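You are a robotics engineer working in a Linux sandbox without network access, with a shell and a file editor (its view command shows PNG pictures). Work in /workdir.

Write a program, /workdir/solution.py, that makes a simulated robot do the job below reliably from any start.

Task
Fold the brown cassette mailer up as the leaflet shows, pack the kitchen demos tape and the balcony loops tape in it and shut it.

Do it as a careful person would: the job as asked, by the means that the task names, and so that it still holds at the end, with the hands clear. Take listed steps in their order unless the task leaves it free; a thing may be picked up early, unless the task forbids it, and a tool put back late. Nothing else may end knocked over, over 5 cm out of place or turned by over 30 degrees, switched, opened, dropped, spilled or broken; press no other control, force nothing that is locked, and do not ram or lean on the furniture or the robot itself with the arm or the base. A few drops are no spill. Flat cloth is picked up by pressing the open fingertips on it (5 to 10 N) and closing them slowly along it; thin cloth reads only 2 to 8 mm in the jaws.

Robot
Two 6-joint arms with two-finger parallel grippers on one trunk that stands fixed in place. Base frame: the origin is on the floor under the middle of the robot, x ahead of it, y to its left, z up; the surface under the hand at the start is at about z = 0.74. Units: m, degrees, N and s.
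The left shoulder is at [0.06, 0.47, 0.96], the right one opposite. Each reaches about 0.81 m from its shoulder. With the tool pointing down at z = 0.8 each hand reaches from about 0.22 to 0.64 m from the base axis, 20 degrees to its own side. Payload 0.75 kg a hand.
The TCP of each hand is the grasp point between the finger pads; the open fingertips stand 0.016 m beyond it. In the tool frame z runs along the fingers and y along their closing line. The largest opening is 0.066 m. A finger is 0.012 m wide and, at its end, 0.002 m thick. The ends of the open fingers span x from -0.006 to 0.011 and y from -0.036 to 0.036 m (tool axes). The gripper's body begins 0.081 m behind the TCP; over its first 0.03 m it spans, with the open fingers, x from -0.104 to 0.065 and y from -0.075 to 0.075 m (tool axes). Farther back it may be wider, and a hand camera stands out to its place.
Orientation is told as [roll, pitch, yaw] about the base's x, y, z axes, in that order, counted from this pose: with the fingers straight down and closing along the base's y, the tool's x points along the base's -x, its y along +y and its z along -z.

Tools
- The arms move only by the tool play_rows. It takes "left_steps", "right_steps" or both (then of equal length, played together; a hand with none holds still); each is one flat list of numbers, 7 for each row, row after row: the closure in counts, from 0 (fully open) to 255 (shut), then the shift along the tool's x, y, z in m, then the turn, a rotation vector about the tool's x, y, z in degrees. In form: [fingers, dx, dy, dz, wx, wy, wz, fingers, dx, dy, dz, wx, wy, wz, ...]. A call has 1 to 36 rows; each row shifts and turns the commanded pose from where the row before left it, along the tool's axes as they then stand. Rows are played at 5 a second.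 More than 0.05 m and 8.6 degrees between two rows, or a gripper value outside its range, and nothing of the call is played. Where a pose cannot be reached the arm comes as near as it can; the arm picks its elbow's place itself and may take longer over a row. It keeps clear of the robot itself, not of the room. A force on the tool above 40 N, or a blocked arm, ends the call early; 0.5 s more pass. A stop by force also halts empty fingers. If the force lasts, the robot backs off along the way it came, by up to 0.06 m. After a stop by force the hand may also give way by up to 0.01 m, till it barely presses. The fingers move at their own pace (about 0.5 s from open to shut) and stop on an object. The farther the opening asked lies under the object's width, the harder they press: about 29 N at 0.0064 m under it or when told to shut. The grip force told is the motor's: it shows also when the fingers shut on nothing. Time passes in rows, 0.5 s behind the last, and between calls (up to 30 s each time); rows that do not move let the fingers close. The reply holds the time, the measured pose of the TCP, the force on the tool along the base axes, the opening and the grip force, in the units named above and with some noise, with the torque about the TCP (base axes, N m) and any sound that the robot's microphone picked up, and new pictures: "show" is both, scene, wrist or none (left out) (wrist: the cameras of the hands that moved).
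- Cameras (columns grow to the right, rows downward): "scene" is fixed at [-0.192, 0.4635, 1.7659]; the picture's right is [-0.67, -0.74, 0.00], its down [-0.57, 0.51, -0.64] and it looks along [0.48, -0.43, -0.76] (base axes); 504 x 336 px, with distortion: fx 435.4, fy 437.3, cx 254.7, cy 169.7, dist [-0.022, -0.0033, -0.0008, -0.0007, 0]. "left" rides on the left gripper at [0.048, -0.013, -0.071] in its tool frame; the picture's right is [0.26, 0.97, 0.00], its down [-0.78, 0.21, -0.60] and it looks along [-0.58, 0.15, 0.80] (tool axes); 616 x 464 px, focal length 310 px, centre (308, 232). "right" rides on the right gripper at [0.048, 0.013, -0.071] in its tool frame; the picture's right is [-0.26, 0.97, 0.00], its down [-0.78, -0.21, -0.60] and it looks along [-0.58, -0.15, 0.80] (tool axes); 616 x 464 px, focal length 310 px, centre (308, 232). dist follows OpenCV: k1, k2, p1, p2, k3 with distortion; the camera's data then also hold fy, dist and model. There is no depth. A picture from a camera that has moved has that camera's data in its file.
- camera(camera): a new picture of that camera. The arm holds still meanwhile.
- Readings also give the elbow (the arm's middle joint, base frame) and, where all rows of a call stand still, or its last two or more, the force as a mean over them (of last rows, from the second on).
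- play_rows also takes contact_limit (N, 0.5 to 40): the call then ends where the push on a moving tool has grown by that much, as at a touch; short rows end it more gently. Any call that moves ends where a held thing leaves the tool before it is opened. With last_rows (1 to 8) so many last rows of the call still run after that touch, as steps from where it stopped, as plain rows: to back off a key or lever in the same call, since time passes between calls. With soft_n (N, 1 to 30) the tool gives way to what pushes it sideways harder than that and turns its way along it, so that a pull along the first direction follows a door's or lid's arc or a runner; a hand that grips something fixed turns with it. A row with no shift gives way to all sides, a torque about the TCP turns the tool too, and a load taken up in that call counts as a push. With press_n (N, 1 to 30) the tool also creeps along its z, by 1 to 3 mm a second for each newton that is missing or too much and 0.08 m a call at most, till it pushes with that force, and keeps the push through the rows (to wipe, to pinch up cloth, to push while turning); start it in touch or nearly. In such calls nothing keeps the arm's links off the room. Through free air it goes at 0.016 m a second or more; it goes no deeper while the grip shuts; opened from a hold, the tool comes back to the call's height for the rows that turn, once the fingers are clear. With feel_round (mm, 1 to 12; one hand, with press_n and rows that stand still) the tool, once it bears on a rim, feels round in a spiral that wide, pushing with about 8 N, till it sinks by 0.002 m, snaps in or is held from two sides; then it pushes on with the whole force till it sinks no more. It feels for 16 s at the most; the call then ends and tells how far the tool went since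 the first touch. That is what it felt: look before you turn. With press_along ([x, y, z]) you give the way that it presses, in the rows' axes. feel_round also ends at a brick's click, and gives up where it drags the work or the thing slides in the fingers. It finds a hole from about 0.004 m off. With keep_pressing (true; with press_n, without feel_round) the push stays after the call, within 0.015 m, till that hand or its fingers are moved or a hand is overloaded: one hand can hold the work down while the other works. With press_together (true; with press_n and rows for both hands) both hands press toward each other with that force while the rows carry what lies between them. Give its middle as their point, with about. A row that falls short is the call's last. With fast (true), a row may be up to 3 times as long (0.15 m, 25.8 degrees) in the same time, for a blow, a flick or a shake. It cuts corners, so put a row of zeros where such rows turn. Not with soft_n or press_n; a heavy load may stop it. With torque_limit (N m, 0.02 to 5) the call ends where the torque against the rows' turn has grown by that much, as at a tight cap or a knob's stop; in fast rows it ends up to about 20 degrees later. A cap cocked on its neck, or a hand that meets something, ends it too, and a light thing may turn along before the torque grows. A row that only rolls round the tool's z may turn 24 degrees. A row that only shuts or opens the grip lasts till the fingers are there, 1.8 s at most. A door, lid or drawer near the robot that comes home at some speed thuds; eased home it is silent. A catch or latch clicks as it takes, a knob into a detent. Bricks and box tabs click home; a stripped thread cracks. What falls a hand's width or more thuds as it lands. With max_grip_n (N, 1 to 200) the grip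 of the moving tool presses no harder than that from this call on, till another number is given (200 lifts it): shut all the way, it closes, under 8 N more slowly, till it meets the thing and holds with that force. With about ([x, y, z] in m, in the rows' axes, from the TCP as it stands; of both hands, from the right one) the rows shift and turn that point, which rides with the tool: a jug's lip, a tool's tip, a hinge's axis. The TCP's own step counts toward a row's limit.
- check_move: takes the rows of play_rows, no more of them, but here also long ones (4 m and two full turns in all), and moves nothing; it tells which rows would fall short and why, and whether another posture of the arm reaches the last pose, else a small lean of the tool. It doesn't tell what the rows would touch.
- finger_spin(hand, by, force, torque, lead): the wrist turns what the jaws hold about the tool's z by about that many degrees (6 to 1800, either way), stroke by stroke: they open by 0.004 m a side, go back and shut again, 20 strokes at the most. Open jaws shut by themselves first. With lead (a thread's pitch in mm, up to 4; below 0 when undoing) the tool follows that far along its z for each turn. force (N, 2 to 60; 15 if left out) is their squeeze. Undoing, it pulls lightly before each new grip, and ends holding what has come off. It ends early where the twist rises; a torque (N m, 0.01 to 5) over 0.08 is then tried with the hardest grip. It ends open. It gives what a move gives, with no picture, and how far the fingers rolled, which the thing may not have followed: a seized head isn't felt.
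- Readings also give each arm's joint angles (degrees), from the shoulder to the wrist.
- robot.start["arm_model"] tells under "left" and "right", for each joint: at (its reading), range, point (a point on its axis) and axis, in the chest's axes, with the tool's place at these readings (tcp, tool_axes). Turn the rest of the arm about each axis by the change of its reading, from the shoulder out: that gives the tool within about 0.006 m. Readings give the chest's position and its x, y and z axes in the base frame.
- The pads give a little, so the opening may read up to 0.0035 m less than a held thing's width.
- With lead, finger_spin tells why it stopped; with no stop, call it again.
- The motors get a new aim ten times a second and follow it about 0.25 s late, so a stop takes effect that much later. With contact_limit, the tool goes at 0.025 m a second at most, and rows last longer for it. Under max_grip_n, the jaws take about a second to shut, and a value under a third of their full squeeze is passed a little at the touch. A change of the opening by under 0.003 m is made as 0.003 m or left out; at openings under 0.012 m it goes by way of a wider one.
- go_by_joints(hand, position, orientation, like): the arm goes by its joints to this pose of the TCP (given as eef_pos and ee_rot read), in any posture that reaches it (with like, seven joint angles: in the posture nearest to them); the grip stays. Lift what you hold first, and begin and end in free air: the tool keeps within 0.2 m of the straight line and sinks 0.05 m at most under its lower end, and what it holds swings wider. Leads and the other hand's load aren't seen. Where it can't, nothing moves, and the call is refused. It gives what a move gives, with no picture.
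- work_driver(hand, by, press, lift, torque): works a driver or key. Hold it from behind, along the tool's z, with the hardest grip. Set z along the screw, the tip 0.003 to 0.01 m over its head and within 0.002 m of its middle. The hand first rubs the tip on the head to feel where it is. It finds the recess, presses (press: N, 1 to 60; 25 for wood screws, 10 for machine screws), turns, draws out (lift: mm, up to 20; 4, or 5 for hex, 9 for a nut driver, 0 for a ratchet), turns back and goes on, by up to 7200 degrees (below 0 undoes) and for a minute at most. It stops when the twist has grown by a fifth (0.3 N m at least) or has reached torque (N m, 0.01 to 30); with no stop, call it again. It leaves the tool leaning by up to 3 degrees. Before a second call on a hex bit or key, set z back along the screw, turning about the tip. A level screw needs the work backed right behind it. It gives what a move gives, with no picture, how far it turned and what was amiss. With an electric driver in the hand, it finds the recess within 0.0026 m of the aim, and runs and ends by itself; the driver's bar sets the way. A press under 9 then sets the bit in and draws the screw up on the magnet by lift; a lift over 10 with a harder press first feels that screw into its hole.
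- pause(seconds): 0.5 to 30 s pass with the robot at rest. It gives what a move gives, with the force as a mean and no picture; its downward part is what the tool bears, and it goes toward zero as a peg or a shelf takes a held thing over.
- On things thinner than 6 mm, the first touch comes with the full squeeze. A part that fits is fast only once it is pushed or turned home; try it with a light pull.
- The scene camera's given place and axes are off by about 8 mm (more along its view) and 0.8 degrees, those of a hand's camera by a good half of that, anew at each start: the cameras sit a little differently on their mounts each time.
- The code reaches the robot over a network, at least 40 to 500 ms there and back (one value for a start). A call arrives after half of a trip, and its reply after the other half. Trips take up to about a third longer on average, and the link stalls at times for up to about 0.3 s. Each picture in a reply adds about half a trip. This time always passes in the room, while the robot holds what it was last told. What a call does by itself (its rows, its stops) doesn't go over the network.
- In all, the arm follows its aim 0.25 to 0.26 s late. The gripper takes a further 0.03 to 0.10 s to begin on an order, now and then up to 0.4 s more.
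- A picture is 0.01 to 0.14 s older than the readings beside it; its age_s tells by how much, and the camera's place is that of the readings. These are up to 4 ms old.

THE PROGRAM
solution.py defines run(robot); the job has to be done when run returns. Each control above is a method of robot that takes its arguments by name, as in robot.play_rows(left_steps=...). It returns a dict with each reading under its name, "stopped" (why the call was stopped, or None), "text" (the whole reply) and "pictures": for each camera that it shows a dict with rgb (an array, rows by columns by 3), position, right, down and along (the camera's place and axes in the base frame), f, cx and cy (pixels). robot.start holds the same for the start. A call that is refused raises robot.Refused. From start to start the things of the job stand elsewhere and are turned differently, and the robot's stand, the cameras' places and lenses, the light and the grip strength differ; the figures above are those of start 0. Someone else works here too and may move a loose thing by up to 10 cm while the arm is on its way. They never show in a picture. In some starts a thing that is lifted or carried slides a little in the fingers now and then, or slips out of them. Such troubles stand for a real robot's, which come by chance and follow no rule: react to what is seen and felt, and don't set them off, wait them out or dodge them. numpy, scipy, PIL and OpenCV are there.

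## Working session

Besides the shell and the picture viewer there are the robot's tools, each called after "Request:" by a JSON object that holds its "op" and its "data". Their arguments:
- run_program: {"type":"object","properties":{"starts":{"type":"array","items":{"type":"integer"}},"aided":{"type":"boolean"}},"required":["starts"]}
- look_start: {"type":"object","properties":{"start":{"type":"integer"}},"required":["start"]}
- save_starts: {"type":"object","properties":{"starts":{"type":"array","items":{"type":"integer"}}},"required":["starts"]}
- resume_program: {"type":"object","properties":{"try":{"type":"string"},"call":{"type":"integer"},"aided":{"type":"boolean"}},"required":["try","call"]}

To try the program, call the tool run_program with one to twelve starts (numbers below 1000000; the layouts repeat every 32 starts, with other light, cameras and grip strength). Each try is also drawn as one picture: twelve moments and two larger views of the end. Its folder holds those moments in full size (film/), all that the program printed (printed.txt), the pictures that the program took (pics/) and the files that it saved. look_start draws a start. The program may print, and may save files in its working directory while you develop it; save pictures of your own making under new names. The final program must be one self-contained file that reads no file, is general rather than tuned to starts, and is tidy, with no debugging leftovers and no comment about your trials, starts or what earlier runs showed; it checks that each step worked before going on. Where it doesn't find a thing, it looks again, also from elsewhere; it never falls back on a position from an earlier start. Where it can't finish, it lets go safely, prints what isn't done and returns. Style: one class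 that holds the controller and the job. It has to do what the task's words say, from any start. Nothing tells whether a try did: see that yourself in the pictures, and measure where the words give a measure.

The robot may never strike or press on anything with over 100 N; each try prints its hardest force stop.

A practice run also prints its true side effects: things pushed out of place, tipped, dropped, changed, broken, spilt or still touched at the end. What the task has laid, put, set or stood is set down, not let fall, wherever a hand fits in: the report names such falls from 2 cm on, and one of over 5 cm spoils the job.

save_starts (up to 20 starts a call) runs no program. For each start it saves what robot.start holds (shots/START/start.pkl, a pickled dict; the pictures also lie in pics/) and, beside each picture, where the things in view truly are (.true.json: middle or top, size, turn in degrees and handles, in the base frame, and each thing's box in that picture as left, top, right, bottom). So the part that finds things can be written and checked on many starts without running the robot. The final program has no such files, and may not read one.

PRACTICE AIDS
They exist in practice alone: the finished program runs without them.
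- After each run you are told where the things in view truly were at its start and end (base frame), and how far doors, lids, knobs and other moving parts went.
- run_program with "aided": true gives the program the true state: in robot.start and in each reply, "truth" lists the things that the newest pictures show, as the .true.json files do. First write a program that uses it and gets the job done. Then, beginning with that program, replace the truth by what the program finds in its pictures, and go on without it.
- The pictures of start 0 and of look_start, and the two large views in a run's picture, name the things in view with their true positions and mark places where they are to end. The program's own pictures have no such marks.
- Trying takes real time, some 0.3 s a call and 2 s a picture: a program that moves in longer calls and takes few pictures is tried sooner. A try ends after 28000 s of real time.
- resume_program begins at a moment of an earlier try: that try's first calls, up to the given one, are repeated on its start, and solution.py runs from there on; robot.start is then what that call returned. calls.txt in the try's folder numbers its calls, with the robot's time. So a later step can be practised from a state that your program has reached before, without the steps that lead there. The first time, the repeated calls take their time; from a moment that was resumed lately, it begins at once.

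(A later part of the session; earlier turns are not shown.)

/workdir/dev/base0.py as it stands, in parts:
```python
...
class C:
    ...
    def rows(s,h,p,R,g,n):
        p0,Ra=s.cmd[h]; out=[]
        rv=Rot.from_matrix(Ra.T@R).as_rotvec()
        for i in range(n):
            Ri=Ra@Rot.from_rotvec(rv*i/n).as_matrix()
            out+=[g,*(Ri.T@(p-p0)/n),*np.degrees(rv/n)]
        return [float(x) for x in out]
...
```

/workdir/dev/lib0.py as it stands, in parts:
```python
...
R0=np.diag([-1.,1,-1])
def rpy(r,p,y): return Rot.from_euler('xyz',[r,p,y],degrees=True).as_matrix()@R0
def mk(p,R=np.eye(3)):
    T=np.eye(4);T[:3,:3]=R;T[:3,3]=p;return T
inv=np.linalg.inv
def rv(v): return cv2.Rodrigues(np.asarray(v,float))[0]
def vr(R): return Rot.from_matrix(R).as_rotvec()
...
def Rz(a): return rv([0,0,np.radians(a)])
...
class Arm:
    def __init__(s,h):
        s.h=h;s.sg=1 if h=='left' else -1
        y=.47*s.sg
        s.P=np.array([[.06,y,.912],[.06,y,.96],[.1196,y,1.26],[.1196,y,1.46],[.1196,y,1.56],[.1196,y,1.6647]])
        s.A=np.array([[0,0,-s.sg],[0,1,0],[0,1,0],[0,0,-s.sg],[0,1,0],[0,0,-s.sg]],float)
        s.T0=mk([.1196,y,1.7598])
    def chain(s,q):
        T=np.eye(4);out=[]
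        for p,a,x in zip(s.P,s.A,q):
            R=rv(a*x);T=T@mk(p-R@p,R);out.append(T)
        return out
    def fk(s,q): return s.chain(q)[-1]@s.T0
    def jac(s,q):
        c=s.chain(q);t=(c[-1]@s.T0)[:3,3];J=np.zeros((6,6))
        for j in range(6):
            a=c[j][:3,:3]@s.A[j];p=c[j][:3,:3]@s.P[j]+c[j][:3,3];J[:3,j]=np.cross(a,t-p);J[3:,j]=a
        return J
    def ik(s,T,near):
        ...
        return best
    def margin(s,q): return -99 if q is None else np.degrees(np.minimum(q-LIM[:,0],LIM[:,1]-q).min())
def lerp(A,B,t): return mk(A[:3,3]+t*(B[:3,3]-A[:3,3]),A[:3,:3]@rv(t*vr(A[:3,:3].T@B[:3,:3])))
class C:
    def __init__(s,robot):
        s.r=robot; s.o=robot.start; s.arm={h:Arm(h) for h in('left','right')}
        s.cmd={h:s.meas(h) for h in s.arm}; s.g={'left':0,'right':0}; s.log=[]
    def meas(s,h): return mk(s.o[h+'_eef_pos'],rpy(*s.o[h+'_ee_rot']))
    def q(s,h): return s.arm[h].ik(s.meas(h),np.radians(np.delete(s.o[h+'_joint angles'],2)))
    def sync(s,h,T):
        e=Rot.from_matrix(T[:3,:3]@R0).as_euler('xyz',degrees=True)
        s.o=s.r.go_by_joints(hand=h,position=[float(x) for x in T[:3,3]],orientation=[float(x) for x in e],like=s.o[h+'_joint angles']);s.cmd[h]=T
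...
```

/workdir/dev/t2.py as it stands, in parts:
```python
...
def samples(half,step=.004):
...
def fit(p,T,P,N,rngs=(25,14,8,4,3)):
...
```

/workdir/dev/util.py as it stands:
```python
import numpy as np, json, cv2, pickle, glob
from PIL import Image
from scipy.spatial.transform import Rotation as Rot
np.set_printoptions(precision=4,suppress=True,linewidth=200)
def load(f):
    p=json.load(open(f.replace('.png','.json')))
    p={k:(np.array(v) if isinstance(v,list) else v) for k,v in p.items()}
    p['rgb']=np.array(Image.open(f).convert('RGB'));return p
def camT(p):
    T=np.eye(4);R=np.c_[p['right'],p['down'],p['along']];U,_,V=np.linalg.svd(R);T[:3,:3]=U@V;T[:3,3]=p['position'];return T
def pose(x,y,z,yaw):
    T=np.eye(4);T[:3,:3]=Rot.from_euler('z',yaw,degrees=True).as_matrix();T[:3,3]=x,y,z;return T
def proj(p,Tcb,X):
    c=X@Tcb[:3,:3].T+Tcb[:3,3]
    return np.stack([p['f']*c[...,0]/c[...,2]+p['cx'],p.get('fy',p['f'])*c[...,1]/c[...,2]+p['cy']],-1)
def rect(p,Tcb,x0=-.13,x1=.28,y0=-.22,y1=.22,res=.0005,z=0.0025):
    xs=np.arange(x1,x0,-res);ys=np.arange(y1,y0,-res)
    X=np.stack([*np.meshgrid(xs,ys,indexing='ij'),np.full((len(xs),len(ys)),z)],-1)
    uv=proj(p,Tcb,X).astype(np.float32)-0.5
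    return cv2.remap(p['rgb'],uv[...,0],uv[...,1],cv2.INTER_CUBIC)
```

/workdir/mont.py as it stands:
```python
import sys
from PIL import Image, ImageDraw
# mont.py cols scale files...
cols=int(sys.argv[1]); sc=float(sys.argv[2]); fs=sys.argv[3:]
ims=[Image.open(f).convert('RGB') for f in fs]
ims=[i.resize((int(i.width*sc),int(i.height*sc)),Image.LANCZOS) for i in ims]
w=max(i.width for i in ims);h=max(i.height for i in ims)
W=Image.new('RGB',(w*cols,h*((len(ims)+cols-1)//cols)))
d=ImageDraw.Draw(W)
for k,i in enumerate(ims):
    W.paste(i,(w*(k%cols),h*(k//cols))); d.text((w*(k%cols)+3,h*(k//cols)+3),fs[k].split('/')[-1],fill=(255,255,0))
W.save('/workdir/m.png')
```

```bash
cd /workdir; sed -n '1,2p;21,75p' runs/006_start2/printed.txt | cut -c1-170 | sed 's/q \[[^]]*\] //'; ls runs/006_start2
```

```text
 right t 1.4 q-qc [ 0.17  1.53 -0.43  0.06  0.33  0.35] e [ 1.2  1.7 -5. ] F [3.5, 0.8, 1.3]
 left t 3.4 q-qc [ 0.19  2.54 -0.31  0.08  0.46  0.23] e [ -2.8   0.5 -18.8] F [5.0, -6.3, -0.4]
chest axes: [[1.0, 0.0, 0.0], [0.0, 1.0, 0.0], [0.0, 0.0, 1.0]]
pause left t 5.1 q-qc [ 0.11  2.41 -0.16 -0.    0.38  0.18] e [ -2.3   1.4 -18.5] F [4.4, -5.4, -0.9]
pause left t 6.8 q-qc [ 0.09  2.37 -0.13 -0.    0.39  0.16] e [ -2.3   1.6 -18.3] F [3.4, -4.7, -1.2]
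pause left t 8.5 q-qc [ 0.05  2.28 -0.02  0.06  0.28  0.1 ] e [ -2.3   1.8 -18.2] F [3.3, -5.8, -0.9]
2 2 left t 9.6 q-qc [ 0.07  2.33  0.27 -0.02 -0.11  0.15] e [ -2.3   1.9 -20. ] F [2.9, -4.7, -1.6]
2 4 left t 10.7 q-qc [ 0.05  2.36  0.46 -0.01 -0.2   0.12] e [ -2.6   2.5 -21.2] F [1.8, -1.3, -2.6]
2 6 left t 11.8 q-qc [ 0.03  2.47  0.62  0.02 -0.18  0.19] e [ -3.2   3.2 -22.8] F [-0.6, 0.1, -2.4]
2 10 left t 12.9 q-qc [ 0.03  2.41  0.66  0.02 -0.16  0.19] e [ -3.2   3.2 -22.5] F [-0.3, 0.7, -2.7]
2 14 left t 14.0 q-qc [ 0.06  2.45  0.72  0.02 -0.26  0.21] e [ -3.2   2.9 -23.2] F [0.0, 0.5, -3.2]
2 10 left t 15.2 q-qc [0.05 2.25 0.19 0.01 0.33 0.21] e [ -2.7   2.5 -18.9] F [3.7, -2.9, -0.2]
2 6 left t 16.2 q-qc [ 0.05  1.96 -0.17  0.03  0.33  0.12] e [ -1.5   1.  -14.9] F [4.5, -4.2, 0.9]
2 4 left t 17.4 q-qc [ 0.04  1.85 -0.15  0.02  0.29  0.11] e [ -1.3   1.  -14.1] F [3.8, -5.3, 0.3]
2 2 left t 18.5 q-qc [ 0.01  1.7  -0.09  0.    0.23  0.1 ] e [ -1.2   1.2 -13.2] F [2.7, -3.7, 0.5]
2 0 left t 19.6 q-qc [ 0.03  1.55 -0.02 -0.01  0.18  0.12] e [ -1.3   1.2 -12.3] F [3.7, -3.9, 0.5]
2 -2 left t 20.7 q-qc [ 0.04  1.41 -0.06 -0.01  0.35  0.13] e [ -1.6   1.4 -11. ] F [3.3, -4.1, 1.2]
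2 -4 left t 21.8 q-qc [ 0.    1.32 -0.06  0.05  0.22  0.08] e [ -1.2   1.1 -10.3] F [3.5, -3.3, 0.6]
2 -6 left t 22.9 q-qc [ 0.01  1.18 -0.16  0.04  0.32  0.09] e [-1.   0.9 -8.7] F [2.6, -3.1, 1.4]
2 -10 left t 24.0 q-qc [-0.    1.   -0.41  0.01  0.48  0.09] e [-0.3  0.3 -6. ] F [1.1, -2.6, 0.8]
2 -14 left t 25.1 q-qc [ 0.02  0.65 -0.17 -0.01  0.3   0.12] e [-0.6  0.5 -4.4] F [1.4, -2.0, 3.2]
2 0 left t 26.2 q-qc [ 0.01  1.56  0.82  0.03 -0.25  0.18] e [ -3.2   3.4 -16.5] F [-1.8, 2.0, -3.0]
0 2 left t 27.4 q-qc [ 0.1   1.34  0.6   0.   -0.09  0.18] e [ -3.1   2.4 -13.7] F [-2.2, 2.2, -2.0]
0 4 left t 28.5 q-qc [ 0.13  1.01  1.05 -0.02 -0.35  0.22] e [ -4.    3.1 -13.3] F [-3.0, 3.2, -1.3]
0 6 left t 29.6 q-qc [ 0.14  0.79  0.78  0.03 -0.22  0.22] e [ -3.4   2.1 -10.2] F [-4.2, 4.2, -1.6]
0 10 left t 30.7 q-qc [ 0.14  0.29  0.95 -0.01 -0.32  0.24] e [-3.4  2.2 -7.1] F [-3.5, 4.1, -1.0]
0 14 left t 31.8 q-qc [ 0.14  0.17  1.05  0.05 -0.37  0.22] e [-3.7  2.2 -6.6] F [-5.0, 5.3, 0.0]
0 10 left t 32.9 q-qc [-0.17  0.7   0.19  0.05 -0.04 -0.19] e [ 0.   1.8 -6.6] F [-0.7, -1.3, 1.3]
0 6 left t 34.0 q-qc [-0.18  1.21 -0.04 -0.05  0.25 -0.18] e [ 0.2  2.3 -9.6] F [3.5, -2.9, 0.3]
0 4 left t 35.1 q-qc [-0.2   1.41 -0.06 -0.04  0.21 -0.2 ] e [  0.3   2.3 -11.1] F [3.0, -3.3, 0.4]
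0 2 left t 36.2 q-qc [-0.21  1.68 -0.15 -0.01  0.31 -0.22] e [  0.2   2.4 -12.8] F [3.1, -4.0, -0.1]
0 0 left t 37.4 q-qc [-0.28  1.9  -0.14  0.08  0.28 -0.32] e [  0.3   2.7 -14.6] F [3.6, -4.5, 0.8]
0 -2 left t 38.5 q-qc [-0.15  2.14 -0.06  0.05  0.33 -0.19] e [ -0.9   2.7 -16.8] F [4.0, -3.5, -0.4]
0 -4 left t 39.6 q-qc [-0.22  2.36 -0.27 -0.02  0.39 -0.24] e [  0.1   2.7 -17.5] F [4.5, -5.6, 0.5]
0 -6 left t 40.7 q-qc [-0.19  2.48 -0.29  0.01  0.44 -0.23] e [ -0.2   2.6 -18.3] F [5.2, -6.4, -0.5]
0 -10 left t 41.8 q-qc [-0.11  2.41  0.02 -0.05  0.14 -0.12] e [ -0.9   2.7 -19.1] F [4.6, -6.0, -0.3]
0 -14 left t 42.9 q-qc [-0.21  2.38 -0.11  0.03  0.21 -0.25] e [ -0.2   2.7 -18.2] F [5.4, -5.6, -0.4]
0 0 left t 44.0 q-qc [ 0.11  0.63  0.69  0.03 -0.12  0.2 ] e [-3.1  2.1 -8.5] F [-3.4, 4.2, -1.6]
1 2 left t 45.1 q-qc [0.09 0.94 0.22 0.02 0.05 0.18] e [-1.9  1.  -8.6] F [0.9, 0.1, 0.0]
1 4 left t 46.2 q-qc [ 0.12  1.22 -0.16  0.02  0.15  0.21] e [-1.2 -0.2 -8.9] F [2.4, -4.3, 1.4]
1 6 left t 47.3 q-qc [ 0.11  1.52 -0.23  0.05  0.34  0.19] e [ -1.6   0.2 -10.9] F [3.5, -3.4, 1.0]
1 10 left t 48.4 q-qc [ 0.12  2.01 -0.16 -0.    0.27  0.2 ] e [ -1.9   0.7 -15.1] F [4.7, -4.7, 0.9]
1 14 left t 49.5 q-qc [ 0.13  2.41 -0.08  0.01  0.22  0.2 ] e [ -2.4   1.1 -18.5] F [5.2, -5.1, -0.2]
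1 10 left t 50.6 q-qc [-0.18  1.77  0.88  0.01 -0.24 -0.1 ] e [ -2.5   4.9 -18.2] F [-1.8, 2.1, -3.4]
1 6 left t 51.7 q-qc [-0.17  1.23  0.74 -0.03 -0.27 -0.17] e [ -1.5   3.9 -13.4] F [-2.5, 2.7, -2.0]
1 4 left t 52.9 q-qc [-0.22  0.91  0.92  0.03 -0.35 -0.24] e [ -1.6   4.3 -11.8] F [-4.1, 3.8, -1.8]
1 2 left t 54.0 q-qc [-0.17  0.7   0.72  0.02 -0.22 -0.18] e [-1.3  3.5 -9.2] F [-2.9, 3.5, 0.0]
1 0 left t 55.1 q-qc [-0.15  0.42  0.76  0.08 -0.19 -0.18] e [-1.6  3.3 -7.1] F [-4.5, 4.7, -1.4]
1 -2 left t 56.2 q-qc [-0.2   0.18  0.92  0.07 -0.25 -0.23] e [-1.5  3.9 -6. ] F [-4.3, 5.1, -1.2]
1 -4 left t 57.3 q-qc [-0.23  0.27  0.79  0.07 -0.21 -0.26] e [-1.   3.7 -6.1] F [-4.1, 5.1, -0.8]
1 -6 left t 58.4 q-qc [-0.14  0.15  0.97 -0.01 -0.33 -0.14] e [-1.6  3.7 -6. ] F [-4.6, 5.5, -1.7]
1 -10 left t 59.5 q-qc [-0.16  0.36  0.66  0.08 -0.17 -0.19] e [-1.1  3.  -6.2] F [-4.2, 5.5, -1.1]
1 -14 left t 60.6 q-qc [-0.18  0.22  0.94  0.   -0.38 -0.19] e [-1.1  3.7 -6.5] F [-5.2, 5.8, -1.4]
1 0 left t 61.8 q-qc [ 0.08  2.27 -0.06 -0.02  0.27  0.15] e [ -2.1   1.6 -17.9] F [5.5, -5.2, -1.1]
 left t 64.1 q-qc [-0.18  0.25  0.8   0.2   0.25 -0.39] e [-2.78  6.1  -5.85] F [-4.8, 6.0, 1.5]
 left t 67.7 q-qc [-0.16  0.62  0.56 -0.04 -0.04  0.16] e [ 0.2   3.   -8.33] F [-3.0, 7.1, -0.7]
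 left t 71.3 q-qc [ 0.15  2.43  0.11 -0.06 -0.03  0.17] e [ -5.63   5.05 -21.63] F [3.7, -4.0, -3.2]
calls.txt
film
film.png
log.pkl
pics
printed.txt
solution.py
```

```bash
cd /workdir; cat > dev/t4.py <<'E'
from t2 import *
from lib0 import *
np.set_printoptions(precision=2,suppress=True,linewidth=200)
half=np.array([(-100,0),(-100.5,4),(-104,8.5),(-110,10.5),(-110,80),(-108.5,80),(-106.5,103),(-92.5,126.8),(-58.5,126.8),(-55.5,122),(-54,126),(-54,141),(-49.5,141),(-49.5,148),(-47,203),(-37,203),(-36,205),(-32,205),(-28,205),(-24,205),(-19,205),(-17,203),(17,203),(19,205),(24,205),(28,205),(32,205),(36,205),(37,203),(47,203),(49.5,148),(49.5,141),(54,141),(54,126),(55.5,122),(58.5,126.8),(92.5,126.8),(106.5,103),(108.5,80),(110,76),
(112.5,72),(113.5,77),(115.5,84),(125.3,97.5),(139.3,109.8),(157,120),(188.3,120),(204,73),(212,72),(212,67.5),(244,67),(254,64),(260.5,56.7),(263.3,47),(263.4,0)])/1000
P,N=samples(half)
if __name__=='__main__':
  L=pickle.load(open('runs/006_start2/log.pkl','rb'))
  B=pose(.336,.035,.74,-4);out=[]
  for h in('left','right'):
    a=Arm(h);rows=[]
    for l in L[2:]:
        o=l['o'];M=mk(o[h+'_eef_pos'],rpy(*o[h+'_ee_rot']));qr=np.radians(np.delete(o[h+'_joint angles'],2));q=a.ik(M,qr);qc=a.ik(l['cmd'][h],q)
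        tau=a.jac(q).T@np.r_[o[h+'_wrist_force'],o[h+'_moment']]
        rows.append(np.r_[q,q-qc,tau,q-qr])
        if h in o.get('pictures',{}):
            p=o['pictures'][h];T0=inv(camT(p))@B
            T,n,e=fit(p,T0,P,N);T,n,e=fit(p,T,P,N,(8,4,3))
            C=B@inv(T);C0=camT(p);X=inv(M)@C0
            Tt=C@inv(X)
            print(h,n,round(e,2),'q',np.degrees(q).round(0),'dq',np.degrees(a.ik(Tt,q)-q),'tcp',(Tt-M)[:3,3]*1000,'fr',np.degrees(q-qc)[1:3])
            out.append((h,q,qc,Tt,X,n,e,p))
    r=np.array(rows);print(X, np.degrees(r[:,18:]).std(0),np.degrees(r[:,18:]).mean(0))
    for j in range(6):
        c=np.polyfit(r[:,6+j],r[:,12+j],1);print(j,'k',c,'res',np.std(r[:,12+j]-np.polyval(c,r[:,6+j])).round(3),np.ptp(r[:,12+j]).round(2))
  pickle.dump(out,open('dev/cal.pkl','wb'))
E
python3 dev/t4.py
```

```text
left 93 0.23 q [ 56.  41.  79. -15.  62.  68.] dq [-0.83  0.99 -0.97  1.89  1.1   1.33] tcp [ 0.43  2.8  -5.24] fr [0.25 0.8 ]
left 182 0.28 q [ 61.  53.  38.  -7. 101.  -6.] dq [-1.01 -0.37  1.54  1.76 -0.38  0.72] tcp [ 0.93  5.17 -4.32] fr [0.62 0.56]
left 81 0.12 q [51. 36. 90.  3. 45. 54.] dq [-0.9   0.9  -0.55  1.84  0.38  1.08] tcp [ 2.32  2.07 -5.17] fr [2.43 0.11]
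left 203 0.19 q [ 42.  16.  99.   6.  61. -90.] dq [-0.5   0.83 -0.59  1.36  0.34  1.55] tcp [ 1.02 -1.48 -2.93] fr [2.05 0.28]
left 173 0.15 q [ 65.  43.  59. -10.  84.  58.] dq [-0.83  0.66 -0.19  1.83  0.55  1.21] tcp [ 0.06  2.95 -5.85] fr [0.23 1.13]
left 70 0.2 q [ 63.  47.  66. -16.  80. -52.] dq [-0.94 -0.    0.76  1.29 -0.17  1.19] tcp [ 1.2   5.98 -4.31] fr [ 0.59 -0.13]
left 230 0.2 q [ 66.  17. 100.  -8.  60.  25.] dq [-0.82  0.82 -0.25  1.63  0.51  1.3 ] tcp [ 0.4   2.22 -5.54] fr [ 2.2  -0.11]
left 187 0.24 q [ 56.  10. 112.  10.  43.  -4.] dq [-0.48  0.99 -0.54  1.18  0.5   1.92] tcp [ 0.96 -0.56 -4.32] fr [ 1.99 -0.1 ]
left 162 0.19 q [ 66.  20. 101. -15.  50.  71.] dq [-0.92  0.87 -0.47  1.98  0.6   1.02] tcp [ 1.45  2.57 -5.79] fr [0.4  0.45]
left 72 0.37 q [ 52.  57.  46.  -0. 101.  -7.] dq [-0.7   1.15 -1.41  1.63  1.62  1.27] tcp [-0.67  1.7  -2.32] fr [0.55 0.39]
left 228 0.24 q [ 66.  15. 117. -29.  40.  -9.] dq [-0.93  0.91 -0.55  1.28  0.73  1.53] tcp [ 3.25  4.2  -4.95] fr [ 2.17 -0.34]
left 213 0.29 q [ 58.  32.  76.  -2.  85. -30.] dq [-0.68  0.72 -0.36  1.42  0.71  1.29] tcp [-0.46  1.52 -3.69] fr [0.1  1.04]
left 91 0.18 q [ 52.  36.  76.   5.  76. -75.] dq [-0.67 -0.01  1.05  1.56 -0.83  1.25] tcp [-1.17  2.13 -4.43] fr [0.5  0.65]
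left 158 0.12 q [ 69.  50.  58. -21.  85.  68.] dq [-1.08  0.6  -0.44  2.08  0.72  1.07] tcp [ 1.32  4.48 -5.18] fr [0.55 0.51]
[[ 0.26 -0.78 -0.58  0.05]
 [ 0.97  0.2   0.15 -0.01]
 [-0.   -0.6   0.8  -0.07]
 [ 0.    0.    0.    1.  ]] [0.03 0.04 0.05 0.05 0.06 0.05] [ 0.01 -0.02  0.02 -0.01 -0.02  0.06]
0 k [ 3.17 -0.01] res 0.255 1.36
1 k [-4.61  0.27] res 0.61 3.11
2 k [178.9   -1.31] res 0.88 4.74
3 k [11.82  0.01] res 0.104 0.46
4 k [-86.23  -0.2 ] res 0.856 3.37
5 k [ 1.31 -0.  ] res 0.021 0.12
right 116 0.24 q [50. 51. 53. 16. 75. 16.] dq [ 0.61 -0.14  1.3   0.15 -2.03  1.89] tcp [-4.15  4.37 -5.06] fr [0.66 0.4 ]
right 182 0.23 q [ 41.  44.  66.  23.  79. -34.] dq [ 0.59 -0.74  1.96  0.5  -1.87  1.67] tcp [-5.98  3.07 -2.67] fr [ 3.14 -0.78]
right 116 0.17 q [ 45.  57.  50.  25.  89. -73.] dq [ 0.15 -2.05  5.07  1.   -3.55  0.48] tcp [-7.39 -1.45 -4.38] fr [0.53 0.76]
right 208 0.2 q [48. 29. 81. 20. 71.  3.] dq [ 0.87 -0.06  0.77  0.18 -1.47  2.26] tcp [-5.22  5.   -3.27] fr [ 2.52 -0.21]
right 177 0.13 q [ 56.  21. 101.   7.  39.  39.] dq [ 0.8   0.88 -0.56 -0.65 -0.79  3.14] tcp [-1.84  6.44 -3.57] fr [ 2.26 -0.16]
right 130 0.21 q [ 46.  31.  83.  22.  67. -91.] dq [ 0.16 -0.32  1.71  0.91 -1.64  1.09] tcp [-4.27  0.09 -4.78] fr [0.61 0.41]
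right 100 0.25 q [45. 48. 66. 26. 69.  0.] dq [ 0.7  -0.16  1.07  0.4  -1.88  1.88] tcp [-4.41  4.89 -3.55] fr [0.58 0.47]
right 284 0.14 q [ 46.  -2. 133.  23.  24. -81.] dq [ 0.74  0.42  0.86  0.8  -1.89  1.61] tcp [-2.84  1.71 -4.65] fr [ 1.87 -0.35]
right 114 0.14 q [ 53.  42.  66.  13.  71. -42.] dq [ 0.3  -0.87  2.6   0.63 -2.32  1.32] tcp [-5.51 -0.46 -4.43] fr [0.46 0.64]
right 134 0.26 q [ 71.  59.  41. -25.  92. -33.] dq [ 0.08 -2.02  5.06  0.4  -3.35  2.75] tcp [-3.56 -4.1  -6.5 ] fr [0.25 0.99]
right 138 0.2 q [61. 41. 82. -8. 55. -0.] dq [ 0.48  0.37  0.66 -0.   -1.47  2.49] tcp [-4.1   2.14 -6.06] fr [ 2.6  -0.08]
right 104 0.1 q [60. 34. 95. -3. 33. 17.] dq [ 0.6   0.87 -0.16 -0.75 -1.26  3.1 ] tcp [-2.3   4.51 -5.54] fr [ 2.55 -0.12]
right 138 0.17 q [53. 36. 75. 17. 56. 50.] dq [ 0.6   0.62 -0.02 -0.22 -1.38  2.18] tcp [-1.66  5.21 -5.02] fr [0.48 0.78]
right 75 0.11 q [ 67.  50.  61. -13.  80. -59.] dq [ 0.26 -1.12  3.28  0.15 -2.73  2.47] tcp [-4.91 -3.28 -5.84] fr [2.07 0.1 ]
[[-0.26 -0.78 -0.58  0.05]
 [ 0.97 -0.21 -0.15  0.01]
 [ 0.   -0.6   0.8  -0.07]
 [ 0.    0.    0.    1.  ]] [0.03 0.04 0.04 0.04 0.05 0.06] [-0.01 -0.01 -0.   -0.01 -0.06  0.07]
0 k [35.14  0.03] res 0.249 1.77
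1 k [-16.3    0.45] res 0.293 2.58
2 k [201.68  -1.2 ] res 0.606 5.21
3 k [6.42 0.02] res 0.12 0.59
4 k [-159.37   -0.27] res 0.652 3.9
5 k [1.27 0.  ] res 0.024 0.11
```

```bash
cd /workdir; cat > dev/t5.py <<'E'
from lib0 import *
L=pickle.load(open('runs/006_start2/log.pkl','rb'))
def grav(a,q):
    c=a.chain(q);pts=[c[1]@np.r_[a.P[2],1],c[3]@np.r_[a.P[4],1],c[5]@np.r_[a.T0[:3,3]-[0,0,.1],1]]
    out=[]
    for j in range(6):
        ax=c[j][:3,:3]@a.A[j];p=(c[j]@np.r_[a.P[j],1])[:3]
        out.append(sum(m*np.cross(x[:3]-p,[0,0,-9.8])@ax for m,x,k in zip((.7,.7,.9),pts,(1,2,5)) if j<=k))
    return np.array(out)
for h in('left','right'):
    a=Arm(h);R=[];prev=None
    for l in L:
        o=l['o'];M=mk(o[h+'_eef_pos'],rpy(*o[h+'_ee_rot']));q=a.ik(M,np.radians(np.delete(o[h+'_joint angles'],2)));qc=a.ik(l['cmd'][h],q)
        if prev is not None and h in o.get('pictures',{}): R.append(np.r_[np.degrees(q-prev),np.degrees(q-qc),grav(a,q)])
        prev=q
    R=np.array(R)
    for j in range(6):
        k=abs(R[:,j])>4;s=np.sign(R[k,j]);g=R[k,12+j];A=np.c_[g,s,s*abs(g)];y=R[k,6+j]
        w=np.linalg.solve(A.T@A+np.diag([.01,.001,.1]),A.T@y);print(h,j,k.sum(),'g',g.min().round(1),g.max().round(1),np.round(w,3).tolist(),np.std(y-A@w).round(2))
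        if j in(1,2): print(np.c_[g,s,y][np.argsort(g+100*s)].T)
E
python3 dev/t5.py
```

```text
left 0 12 g 0.0 0.0 [0.0, -0.141, 0.0] 0.05
left 1 13 g 6.7 10.7 [0.154, -0.708, -0.04] 0.14
[[ 6.68  6.71  7.52  7.52  8.98  7.75  9.02  9.32  9.49 10.11 10.33 10.63 10.73]
 [-1.   -1.   -1.   -1.   -1.    1.    1.    1.    1.    1.    1.    1.    1.  ]
 [ 2.17  1.99  2.05  2.2   2.43  0.4   0.1   0.5   0.25  0.23  0.55  0.55  0.62]]
left 2 13 g 3.6 4.5 [0.081, -0.751, 0.092] 0.24
[[ 4.01  4.18  4.23  4.29  4.31  4.52  4.52  3.65  3.88  4.17  4.23  4.26  4.32]
 [-1.   -1.   -1.   -1.   -1.   -1.   -1.    1.    1.    1.    1.    1.    1.  ]
 [ 0.8   0.45  0.39  1.04  0.51  1.13  0.56 -0.34  0.11 -0.13 -0.1  -0.11  0.28]]
left 3 13 g -0.1 0.3 [0.779, -0.061, 0.1] 0.13
left 4 13 g -0.4 0.2 [0.171, -0.306, 0.568] 0.24
left 5 13 g -0.0 0.0 [0.0, -0.237, -0.0] 0.19
right 0 10 g 0.0 0.0 [0.0, -0.14, 0.0] 0.07
right 1 13 g 5.1 10.9 [0.179, -0.441, -0.065] 0.43
[[ 5.08  7.94  8.85  8.86  9.42  9.98  8.96 10.02 10.21 10.29 10.69 10.7  10.95]
 [-1.   -1.   -1.   -1.   -1.   -1.    1.    1.    1.    1.    1.    1.    1.  ]
 [ 1.87  2.26  2.55  2.52  2.6   3.14  0.61  0.46  0.58  2.07  0.66  0.53  0.25]]
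right 2 14 g 3.9 4.6 [0.02, 1.576, -0.468] 0.23
[[ 4.23  4.26  4.29  4.32  4.46  4.47  4.58  4.61  3.93  3.94  3.97  4.29  4.33  4.42]
 [-1.   -1.   -1.   -1.   -1.   -1.   -1.   -1.    1.    1.    1.    1.    1.    1.  ]
 [ 0.1   0.47  0.76  0.41  0.99  0.64  0.4   0.78 -0.35 -0.12 -0.08 -0.16 -0.78 -0.21]]
right 3 11 g -0.3 0.4 [0.395, -0.078, -0.051] 0.34
right 4 13 g -0.2 0.3 [-0.012, -0.102, -0.374] 0.2
right 5 14 g -0.0 0.0 [0.0, -0.349, 0.0] 0.37
```

```bash
cd /workdir; python3 - <<'E'
s=open('dev/lib0.py').read()
s=s[:s.index('class C:')]
s=s.replace("    def margin(","""    def grav(s,q):
        c=s.chain(q);pts=[c[1]@np.r_[s.P[2],1],c[3]@np.r_[s.P[4],1],c[5]@np.r_[s.T0[:3,3]-[0,0,.1],1]]
        out=[]
        for j in range(6):
            ax=c[j][:3,:3]@s.A[j];p=(c[j]@np.r_[s.P[j],1])[:3]
            out.append(sum(m*np.cross(x[:3]-p,[0,0,-9.8])@ax for m,x,k in zip((.7,.7,.9),pts,(1,2,5)) if j<=k))
        return np.array(out)
    def offset(s,q,d):
        g=s.grav(q)
        return np.radians(-SAG*g+d*(FR+FRG*abs(g)))+s.bias+d*s.fric
    def margin(""")
s=s.replace("        s.T0=mk([.1196,y,1.7598])","        s.T0=mk([.1196,y,1.7598]);s.bias=np.zeros(6);s.fric=np.zeros(6);s.dq=np.zeros(6);s.dir=np.zeros(6)")
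s+='''
SAG=np.array([0,.16,.07,.5,.1,0]);FR=np.array([.14,.6,.4,.08,.22,.2]);FRG=np.array([0,.04,0,0,0,0])
TIP=mk([0,0,.016])
def cnt(w): return float(np.clip(255*(1-w/.066),0,255))
class C:
    def __init__(s,robot):
        s.r=robot; s.o=robot.start; s.arm={h:Arm(h) for h in('left','right')}
        s.cmd={h:s.meas(h) for h in s.arm}; s.g={'left':0,'right':0}; s.log=[];s.B=np.eye(4)
        for h,a in s.arm.items(): a.qd=s.q(h)
    def meas(s,h): return mk(s.o[h+'_eef_pos'],rpy(*s.o[h+'_ee_rot']))
    def q(s,h): return s.arm[h].ik(s.meas(h),np.radians(np.delete(s.o[h+'_joint angles'],2)))
    def tip(s,h): a=s.arm[h];return inv(s.B)@a.fk(s.q(h)+a.dq)@TIP
    def goal(s,h): a=s.arm[h];return inv(s.B)@a.fk(a.qd+a.dq)@TIP
    def sync(s,h,T=None):
        if T is None: T=s.meas(h)
        e=Rot.from_matrix(T[:3,:3]@R0).as_euler('xyz',degrees=True)
        s.o=s.r.go_by_joints(hand=h,position=[float(x) for x in T[:3,3]],orientation=[float(x) for x in e],like=s.o[h+'_joint angles']);s.cmd[h]=T
        s.arm[h].qd=s.q(h);s.rec()
    def rec(s,tag=''):
        s.log.append(dict(tag=tag,o=s.o,cmd=dict(s.cmd),qd={h:a.qd for h,a in s.arm.items()}))
    def play(s,paths,show='none',**kw):
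        """paths: hand -> list of (tip pose in the box frame, grip)"""
        rows={}
        for h,path in paths.items():
            a=s.arm[h];out=[];T=s.cmd[h]
            for N,g in path:
                q=a.ik(s.B@N@inv(TIP),a.qd+a.dq)
                if a.margin(q)<0: raise RuntimeError(f'{h} cannot reach {N[:3,3]} {q}')
                q=q-a.dq;a.dir=np.clip(a.dir+(q-a.qd)/np.radians(.08),-1,1);a.qd=q
                N=a.fk(q+a.offset(q,a.dir));D=inv(T)@N;out.append([g,*D[:3,3],*np.degrees(vr(D[:3,:3]))]);T=N
            rows[h+'_steps']=out;s.cmd[h]=T;s.g[h]=g
        n=len(out)
        for i in range(0,n,36):
            s.o=s.r.play_rows(show=show if i+36>=n else 'none',**{k:[float(x) for r in v[i:i+36] for x in r] for k,v in rows.items()},**kw)
            for k in s.o:
                if 'reach' in k or 'sound' in k or 'hear' in k: print('NOTE',k,s.o[k])
            if s.o['stopped']: print('STOP',s.o['stopped']);break
        s.rec()
    def line(s,A,Bs,v=.025,w=6,n=None):
        out=[]
        for B in Bs:
            D=inv(A)@B;k=n or max(1,int(np.ceil(np.linalg.norm(D[:3,3])/v)),int(np.ceil(np.degrees(np.linalg.norm(vr(D[:3,:3])))/w)))
            out+=[lerp(A,B,(i+1)/k) for i in range(k)];A=B
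        return out
    def go(s,show='none',v=0.025,w=6,hold=0,g={},kw={},**t):
        P={h:s.line(s.goal(h),T if isinstance(T,list) else [T],v,w) for h,T in t.items()};n=max(map(len,P.values()))+hold
        s.play({h:[(p[min(i,len(p)-1)],g.get(h,s.g[h])) for i in range(n)] for h,p in P.items()},show,**kw)
    def settle(s,*hs,tol=.001,n=4):
        for it in range(n):
            todo={}
            for h in hs:
                a=s.arm[h];G=s.goal(h);e=a.qd-s.q(h)
                if np.linalg.norm((G-s.tip(h))[:3,3])>tol:
                    same=np.sign(e)*a.dir>.9
                    a.bias+=np.where(same,.8,.4)*e
                    a.dir=np.where(abs(e)>np.radians(.1),np.sign(e),a.dir)
                    todo[h]=[(G,s.g[h])]*2
            if not todo: break
            s.play(todo)
    def show(s,h,tag=''):
        T=s.tip(h);G=s.goal(h)
        print(tag,h[0],'tip',(T[:3,3]*1000).round(1),'e',((T-G)[:3,3]*1000).round(1),np.degrees(vr(T[:3,:3]@G[:3,:3].T)).round(1),'F',s.o[h+'_wrist_force'],'w',s.o[h+'_width'],s.o[h+'_grasp_force'])
    def truth(s,tag=''):
        out=[]
        for t in s.o.get('truth',[]):
            if t['name']=='brown cassette mailer': out.insert(0,f"{t['centre']} {t['yaw']+90} {t['tilt']}")
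            elif 'now' in t and abs(t['now'])>1: out.append(f"{''.join(w[0] for w in t['name'].split()[3:])}={t['now']:.0f}")
        print(tag,'TRUTH',' '.join(out))
    def save(s): pickle.dump(s.log,open('log.pkl','wb'))
def P(x,y,z,yaw=0,tx=0,ty=0):
    """tip pose; mm; the hand leans toward +x by tx and toward +y by ty degrees"""
    return mk(np.array([x,y,z])/1000,rv(np.radians([-ty,tx,0]))@Rz(yaw)@R0)
def fing(T,w,side):
    """pose of the hand whose finger's inner tip edge (side +-1) is at T"""
    return T@mk([0,-side*(w/2+.001),0])
'''
open('dev/lib1.py','w').write(s)
E
cat > dev/e1.py <<'E'
def run(robot):
    c=C(robot)
    c.B=mk([.336,.035,.74],Rz(-4))
    c.arm['left'].dq=np.radians([-0.75,0.85,-0.45,1.6,0.55,1.3]);c.arm['right'].dq=np.radians([0.65,0.3,0.5,0.2,-1.5,2.2])
    try:
        c.sync('right',mk([.33,-.2,1.0],rpy(0,0,0)));c.sync('left',mk([.33,.28,.95],rpy(0,0,0)))
        c.go(right=P(0,-20,40,90,0,-35),left=fing(P(0,215,30,0,0,25),.04,1),g=dict(right=255,left=cnt(.04)))
        c.show('left');c.show('right');c.settle('left','right');c.show('left');c.show('right')
        for z in(10,6,3,0,-3,-6,-9):
            c.go(right=P(0,-20,z+3,90,0,-35),left=fing(P(0,215,z,0,0,25),.04,1),v=.008,hold=2);c.show('left',z);c.show('right',z)
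        c.go(left=fing(P(0,215,-3,0,0,25),.04,1),right=c.goal('right'),show='wrist',hold=1);c.show('left');c.truth()
        for y in (205,202,199,196):
            c.go(left=fing(P(0,y,-3,0,0,25),.04,1),v=.003,hold=1);c.show('left',y)
        for a in (5,10,20,30,45):
            r=48
            c.go(left=fing(P(0,148+r*np.cos(np.radians(a)),r*np.sin(np.radians(a)),0,0,25),.04,1),right=c.goal('right'),v=.003,hold=1,show='wrist');c.show('left',a);c.truth()
        c.go(left=fing(P(0,230,40,0,0,25),.04,1),right=c.goal('right'),v=.01,hold=1,show='wrist');c.truth()
    finally: c.save()
E
cat dev/lib1.py dev/e1.py > solution.py
```

```text
(no output)
```

Request:
{"op": "run_program", "data": {"starts": [2], "aided": true}}

```text
start 2: the program ran to its end; ended at 40 s after 25 calls; force stops 0; side effects: tape mailer is still touched; picture: runs/007_start2/film.png
truly, at the start (base frame, m): brown cassette mailer middle [0.336, 0.035, 0.741], turned -94.0 degrees; kitchen demos tape middle [0.395, -0.265, 0.784], turned -97.0 degrees; brown cassette mailer inside top [0.34, 0.035, 0.743], turned -94.0 degrees; balcony loops tape middle [0.386, -0.344, 0.784], turned -97.0 degrees; tape stand middle [0.39, -0.304, 0.753], turned -97.0 degrees; brown cassette mailer front wall middle [0.255, 0.041, 0.741], turned to 0.0 degrees (shut 90.0, open 0.0); brown cassette mailer right inner wall middle [0.324, -0.141, 0.741], turned to 0.0 degrees (shut 90.0, open 0.0); brown cassette mailer right front ear middle [0.249, -0.062, 0.741], turned to -0.0 degrees (shut 90.0, open 0.0); brown cassette mailer right wall top middle [0.326, -0.109, 0.741], turned to 0.0 degrees (shut 90.0, open 0.0); brown cassette mailer right outer wall middle [0.328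, -0.077, 0.741], turned to -0.0 degrees (shut 90.0, open 0.0); brown cassette mailer back wall middle [0.417, 0.03, 0.741], turned to -0.0 degrees (shut 90.0, open 0.0); brown cassette mailer left front ear middle [0.263, 0.144, 0.741], turned to -0.0 degrees (shut 90.0, open 0.0); brown cassette mailer right back ear middle [0.409, -0.073, 0.741], turned to 0.0 degrees (shut 90.0, open 0.0); brown cassette mailer left outer wall middle [0.344, 0.148, 0.741], turned to -0.0 degrees (shut 90.0, open 0.0); brown cassette mailer left wall top middle [0.346, 0.18, 0.741], turned to 0.0 degrees (shut 90.0, open 0.0); brown cassette mailer left back ear middle [0.423, 0.133, 0.741], turned to 0.0 degrees (shut 90.0, open 0.0)
truly, at the end (base frame, m): brown cassette mailer middle [0.339, 0.034, 0.741], turned -94.0 degrees; kitchen demos tape middle [0.395, -0.265, 0.784], turned -97.0 degrees; brown cassette mailer inside top [0.343, 0.034, 0.743], turned -94.0 degrees; balcony loops tape middle [0.386, -0.344, 0.784], turned -97.0 degrees; brown cassette mailer left inner wall middle [0.352, 0.21, 0.745], turned to 8.1 degrees (shut 90.0, open 0.0); brown cassette mailer back wall middle [0.421, 0.029, 0.741], turned to 0.0 degrees (shut 90.0, open 0.0); brown cassette mailer front wall middle [0.258, 0.04, 0.742], turned to 0.2 degrees (shut 90.0, open 0.0); brown cassette mailer right outer wall middle [0.331, -0.078, 0.742], turned to 0.3 degrees (shut 90.0, open 0.0); brown cassette mailer left wall top middle [0.35, 0.179, 0.742], turned to -1.3 degrees (shut 90.0, open 0.0); brown cassette mailer right back ear middle [0.412, -0.074, 0.742], turned to 0.0 degrees (shut 90.0, open 0.0); brown cassette mailer right front ear middle [0.252, -0.063, 0.742], turned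 to 0.0 degrees (shut 90.0, open 0.0); brown cassette mailer left outer wall middle [0.347, 0.147, 0.742], turned to 0.3 degrees (shut 90.0, open 0.0); brown cassette mailer left back ear middle [0.426, 0.131, 0.742], turned to 0.0 degrees (shut 90.0, open 0.0); brown cassette mailer left front ear middle [0.267, 0.143, 0.742], turned to 0.0 degrees (shut 90.0, open 0.0); brown cassette mailer right inner wall middle [0.327, -0.142, 0.742], turned to -0.0 degrees (shut 90.0, open 0.0); brown cassette mailer lid middle [0.5, 0.023, 0.742], turned to 0.0 degrees (shut 90.0, open 0.0)
truly, parts that move: brown cassette mailer front wall turns from 90 (shut) to 0 (open) degrees: 0 at the start, 0 to 0.2 on the way, 0.2 at the end; brown cassette mailer right inner wall turns from 90 (shut) to 0 (open) degrees: 0 at the start, 0 to 0 on the way, -0 at the end; brown cassette mailer right front ear turns from 90 (shut) to 0 (open) degrees: -0 at the start, -0 to -0 on the way, 0 at the end; brown cassette mailer right wall top turns from 90 (shut) to 0 (open) degrees: 0 at the start, 0 to 0 on the way, -0 at the end; brown cassette mailer right outer wall turns from 90 (shut) to 0 (open) degrees: -0 at the start, -0 to 0.3 on the way, 0.3 at the end; brown cassette mailer back wall turns from 90 (shut) to 0 (open) degrees: -0 at the start, -0 to -0 on the way, 0 at the end; brown cassette mailer left front ear turns from 90 (shut) to 0 (open) degrees: -0 at the start, -0 to -0 on the way, 0 at the end; brown cassette mailer right back ear turns from 90 (shut) to 0 (open) degrees: 0 at the start, 0 to 0 on the way, 0 at the end
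.2  14.2] e [-0.9  0.8  1.2] [ 0.1 -0.1  0.3] F [-3.0, -3.2, 2.1] w 0.0 22.9
6 l tip [ -2.6 196.   14.1] e [-2.6  0.1 -0.7] [ 0.2  0.4 -0.1] F [-0.8, 1.0, 1.5] w 0.04 0.2
6 r tip [ -1.  -19.3   9.4] e [-1.   0.7  0.4] [ 0.  -0.   0.3] F [-2.1, -3.5, 2.3] w 0.0 22.9
3 l tip [ -3.3 196.5  10.3] e [-3.3  0.6 -1.6] [ 0.3  0.5 -0.1] F [-1.9, 1.0, 3.3] w 0.04 0.0
3 r tip [ -1.1 -19.1   6.8] e [-1.1  0.9  0.8] [ 0.1 -0.1  0.2] F [-2.3, -3.5, 2.7] w 0.0 23.0
0 l tip [ -0.6 195.1   9. ] e [-0.6 -0.9  0.1] [-0.  -0.3 -0.1] F [0.0, 0.7, 2.0] w 0.04 0.0
0 r tip [ -1.  -19.3   3.3] e [-1.   0.7  0.3] [-0.  -0.   0.3] F [-2.7, -4.7, 2.5] w 0.0 23.0
-3 l tip [ -1.8 195.4   5.1] e [-1.8 -0.5 -0.8] [ 0.1  0.1 -0.2] F [-4.3, 3.2, 4.8] w 0.04 0.1
-3 r tip [ -0.2 -17.6   3.1] e [-0.2  2.4  3.1] [ 0.3 -0.2  0.3] F [-2.7, -3.5, 4.7] w 0.0 22.6
-6 l tip [ -1.5 195.4   4.9] e [-1.5 -0.6  2. ] [ 0.1  0.1 -0.2] F [-10.2, 8.2, 14.1] w 0.04 1.2
-6 r tip [  0.3 -16.7   3.2] e [0.3 3.3 6.2] [ 0.6 -0.3  0.2] F [-3.5, -5.8, 6.2] w 0.0 22.8
-9 l tip [ -1.3 195.4   4.8] e [-1.3 -0.6  4.9] [-0.   0.2  0. ] F [-14.1, 13.3, 23.5] w 0.04 0.3
-9 r tip [  1.  -15.6   2.8] e [1.  4.4 8.8] [ 0.8 -0.4  0.1] F [-5.2, -8.3, 11.4] w 0.0 22.6
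 l tip [ -1.2 195.4   5.8] e [-1.2 -0.5 -0.1] [-0.1  0.2  0.1] F [2.9, -1.3, -3.2] w 0.04 0.1
 TRUTH [0.338, 0.039, 0.741] -4.0 0
205 l tip [  0.4 189.1   5.2] e [ 0.4  3.1 -0.7] [ 0.2 -0.1  0.3] F [-4.7, 7.6, 4.4] w 0.0406 1.3
202 l tip [  0.7 188.7   5.1] e [ 0.7  5.7 -0.8] [ 0.4 -0.   0.5] F [-4.9, 10.9, 7.6] w 0.0408 2.6
199 l tip [  1.2 188.    5.3] e [ 1.2  8.1 -0.6] [0.5 0.1 0.7] F [-7.7, 17.0, 11.1] w 0.0413 4.8
196 l tip [  2.1 187.5   5.1] e [ 2.1 10.5 -0.8] [0.5 0.1 0.8] F [-6.9, 20.7, 12.7] w 0.0416 5.5
5 l tip [  1.3 185.7   8.2] e [ 1.3  9.  -4.9] [0.6 0.3 0.4] F [1.2, 9.4, -4.5] w 0.0413 4.2
 TRUTH [0.339, 0.037, 0.741] -4.0 0 low=1
10 l tip [  1.3 183.4  13.2] e [ 1.3  7.2 -4. ] [0.6 0.1 0.4] F [1.5, 9.8, -2.9] w 0.0413 3.8
 TRUTH [0.339, 0.035, 0.741] -4.0 0 liw=2 lwt=2 low=2
20 l tip [  1.4 181.1  23. ] e [ 1.4  7.1 -2.3] [0.6 0.  0.5] F [-0.1, 9.5, -1.0] w 0.0411 4.0
 TRUTH [0.339, 0.034, 0.741] -4.0 0 liw=9 lwt=9
30 l tip [  1.5 178.   30.6] e [ 1.5  7.4 -2.3] [0.6 0.2 0.4] F [-1.0, 11.0, -1.1] w 0.0411 4.1
 TRUTH [0.339, 0.034, 0.741] -4.0 0 liw=13 lwt=12
45 l tip [  2.  170.   43.5] e [2.  7.1 0.7] [0.4 0.  0.5] F [-2.4, 11.2, 3.0] w 0.0411 3.1
 TRUTH [0.339, 0.034, 0.741] -4.0 0 liw=27 lwt=14
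 TRUTH [0.339, 0.034, 0.741] -4.0 0 liw=8 lwt=-1
```

```bash
cd /workdir; head -8 runs/007_start2/printed.txt; ls runs/007_start2/pics | grep png | tr '\n' ' '; L=($(ls runs/007_start2/pics/*_left.png)); R=($(ls runs/007_start2/pics/*_right.png)); python3 mont.py 3 0.8 ${L[1]} ${L[4]} ${L[6]} ${R[1]} ${R[6]} $(ls runs/007_start2/film/* | tail -1)
```

```text
 l tip [ -0.7 197.   38.9] e [-0.7  1.1  0.1] [ 0.  -0.1  0. ] F [0.7, -0.2, 1.6] w 0.04 0.1
 r tip [ -1.8 -21.8  40.7] e [-1.8 -1.8  0.7] [-0.2 -0.2  0.2] F [-3.9, -4.6, 1.6] w 0.0 23.0
 l tip [ -0.3 195.9  37.7] e [-0.3 -0.1 -1.2] [ 0.1  0.2 -0.2] F [4.5, -1.0, -1.7] w 0.04 0.0
 r tip [ -0.8 -20.2  39.4] e [-0.8 -0.2 -0.6] [-0.4 -0.   0.5] F [-0.6, -1.6, -3.0] w 0.0 23.3
10 l tip [ -1.6 195.9  18.5] e [-1.6 -0.1 -0.4] [ 0.1  0.1 -0. ] F [0.5, 0.0, 2.1] w 0.04 0.0
10 r tip [ -0.9 -19.2  14.2] e [-0.9  0.8  1.2] [ 0.1 -0.1  0.3] F [-3.0, -3.2, 2.1] w 0.0 22.9
6 l tip [ -2.6 196.   14.1] e [-2.6  0.1 -0.7] [ 0.2  0.4 -0.1] F [-0.8, 1.0, 1.5] w 0.04 0.2
6 r tip [ -1.  -19.3   9.4] e [-1.   0.7  0.4] [ 0.  -0.   0.3] F [-2.1, -3.5, 2.3] w 0.0 22.9
000_left.png 000_right.png 000_scene.png 018_left.png 018_right.png 024_left.png 024_right.png 026_left.png 026_right.png 027_left.png 027_right.png 028_left.png 028_right.png 030_left.png 030_right.png 031_left.png 031_right.png 
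```

View /workdir/m.png

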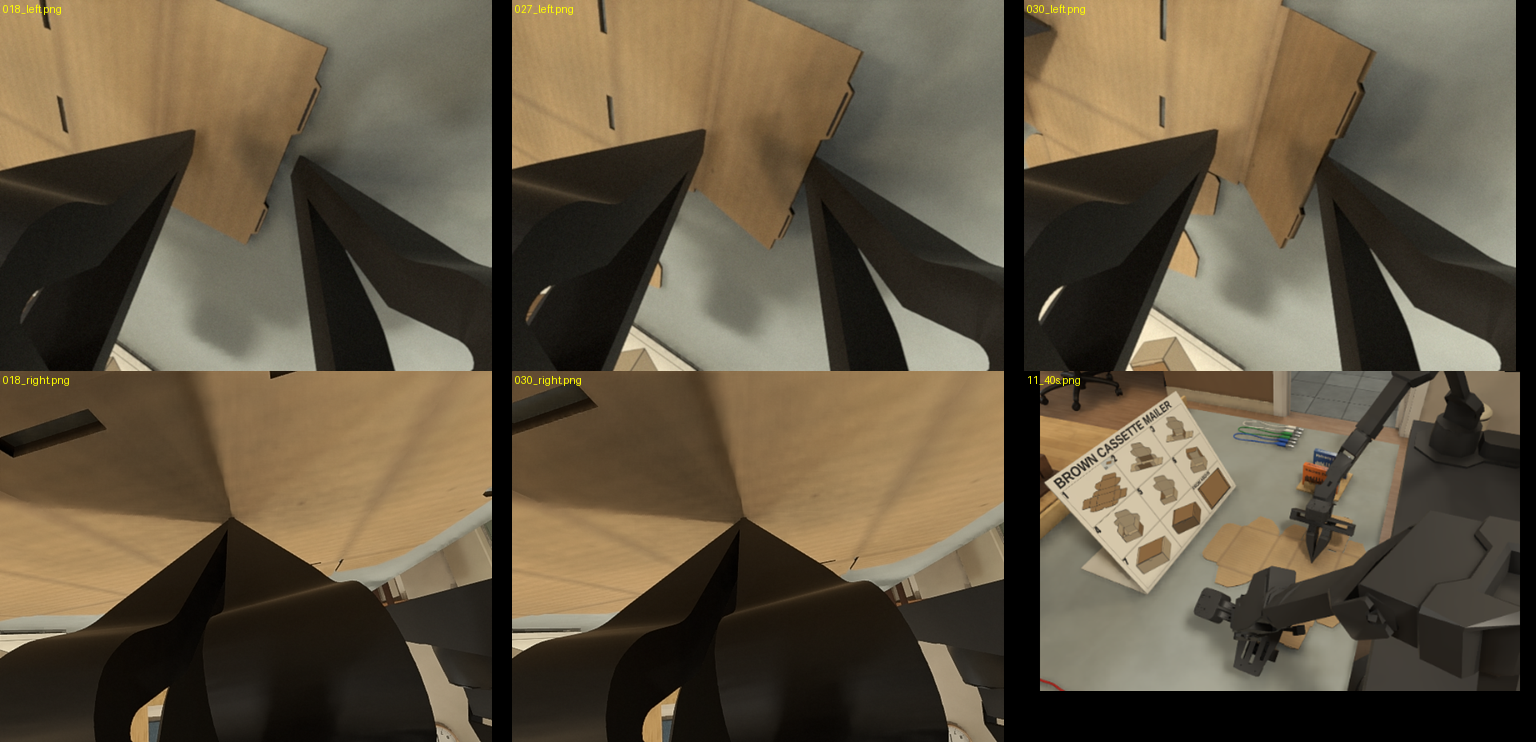

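```bash
cd /workdir; cat > dev/t6.py <<'E'
from util import *
ims=[]
for i in (3,5,6,8,11,15,16,18,22,27,30,31):
    p=load(f'shots/{i}/pics/000_scene.png');T=np.linalg.inv(camT(p));im=p['rgb'].copy()
    for x,z,c in((.17,.833,(255,0,0)),(.2,.74,(0,255,0)),(.65,.74,(0,0,255))):
        for u in proj(p,T,np.array([[x,y,z] for y in np.arange(-.6,.61,.05)])): cv2.circle(im,tuple(int(v) for v in u),1,c,-1)
    cv2.putText(im,str(i),(5,15),0,.5,(255,255,0));ims.append(im)
Image.fromarray(np.vstack([np.hstack(ims[k:k+4]) for k in(0,4,8)])).save('m.png')
E
python3 dev/t6.py
```

```text
(no output)
```

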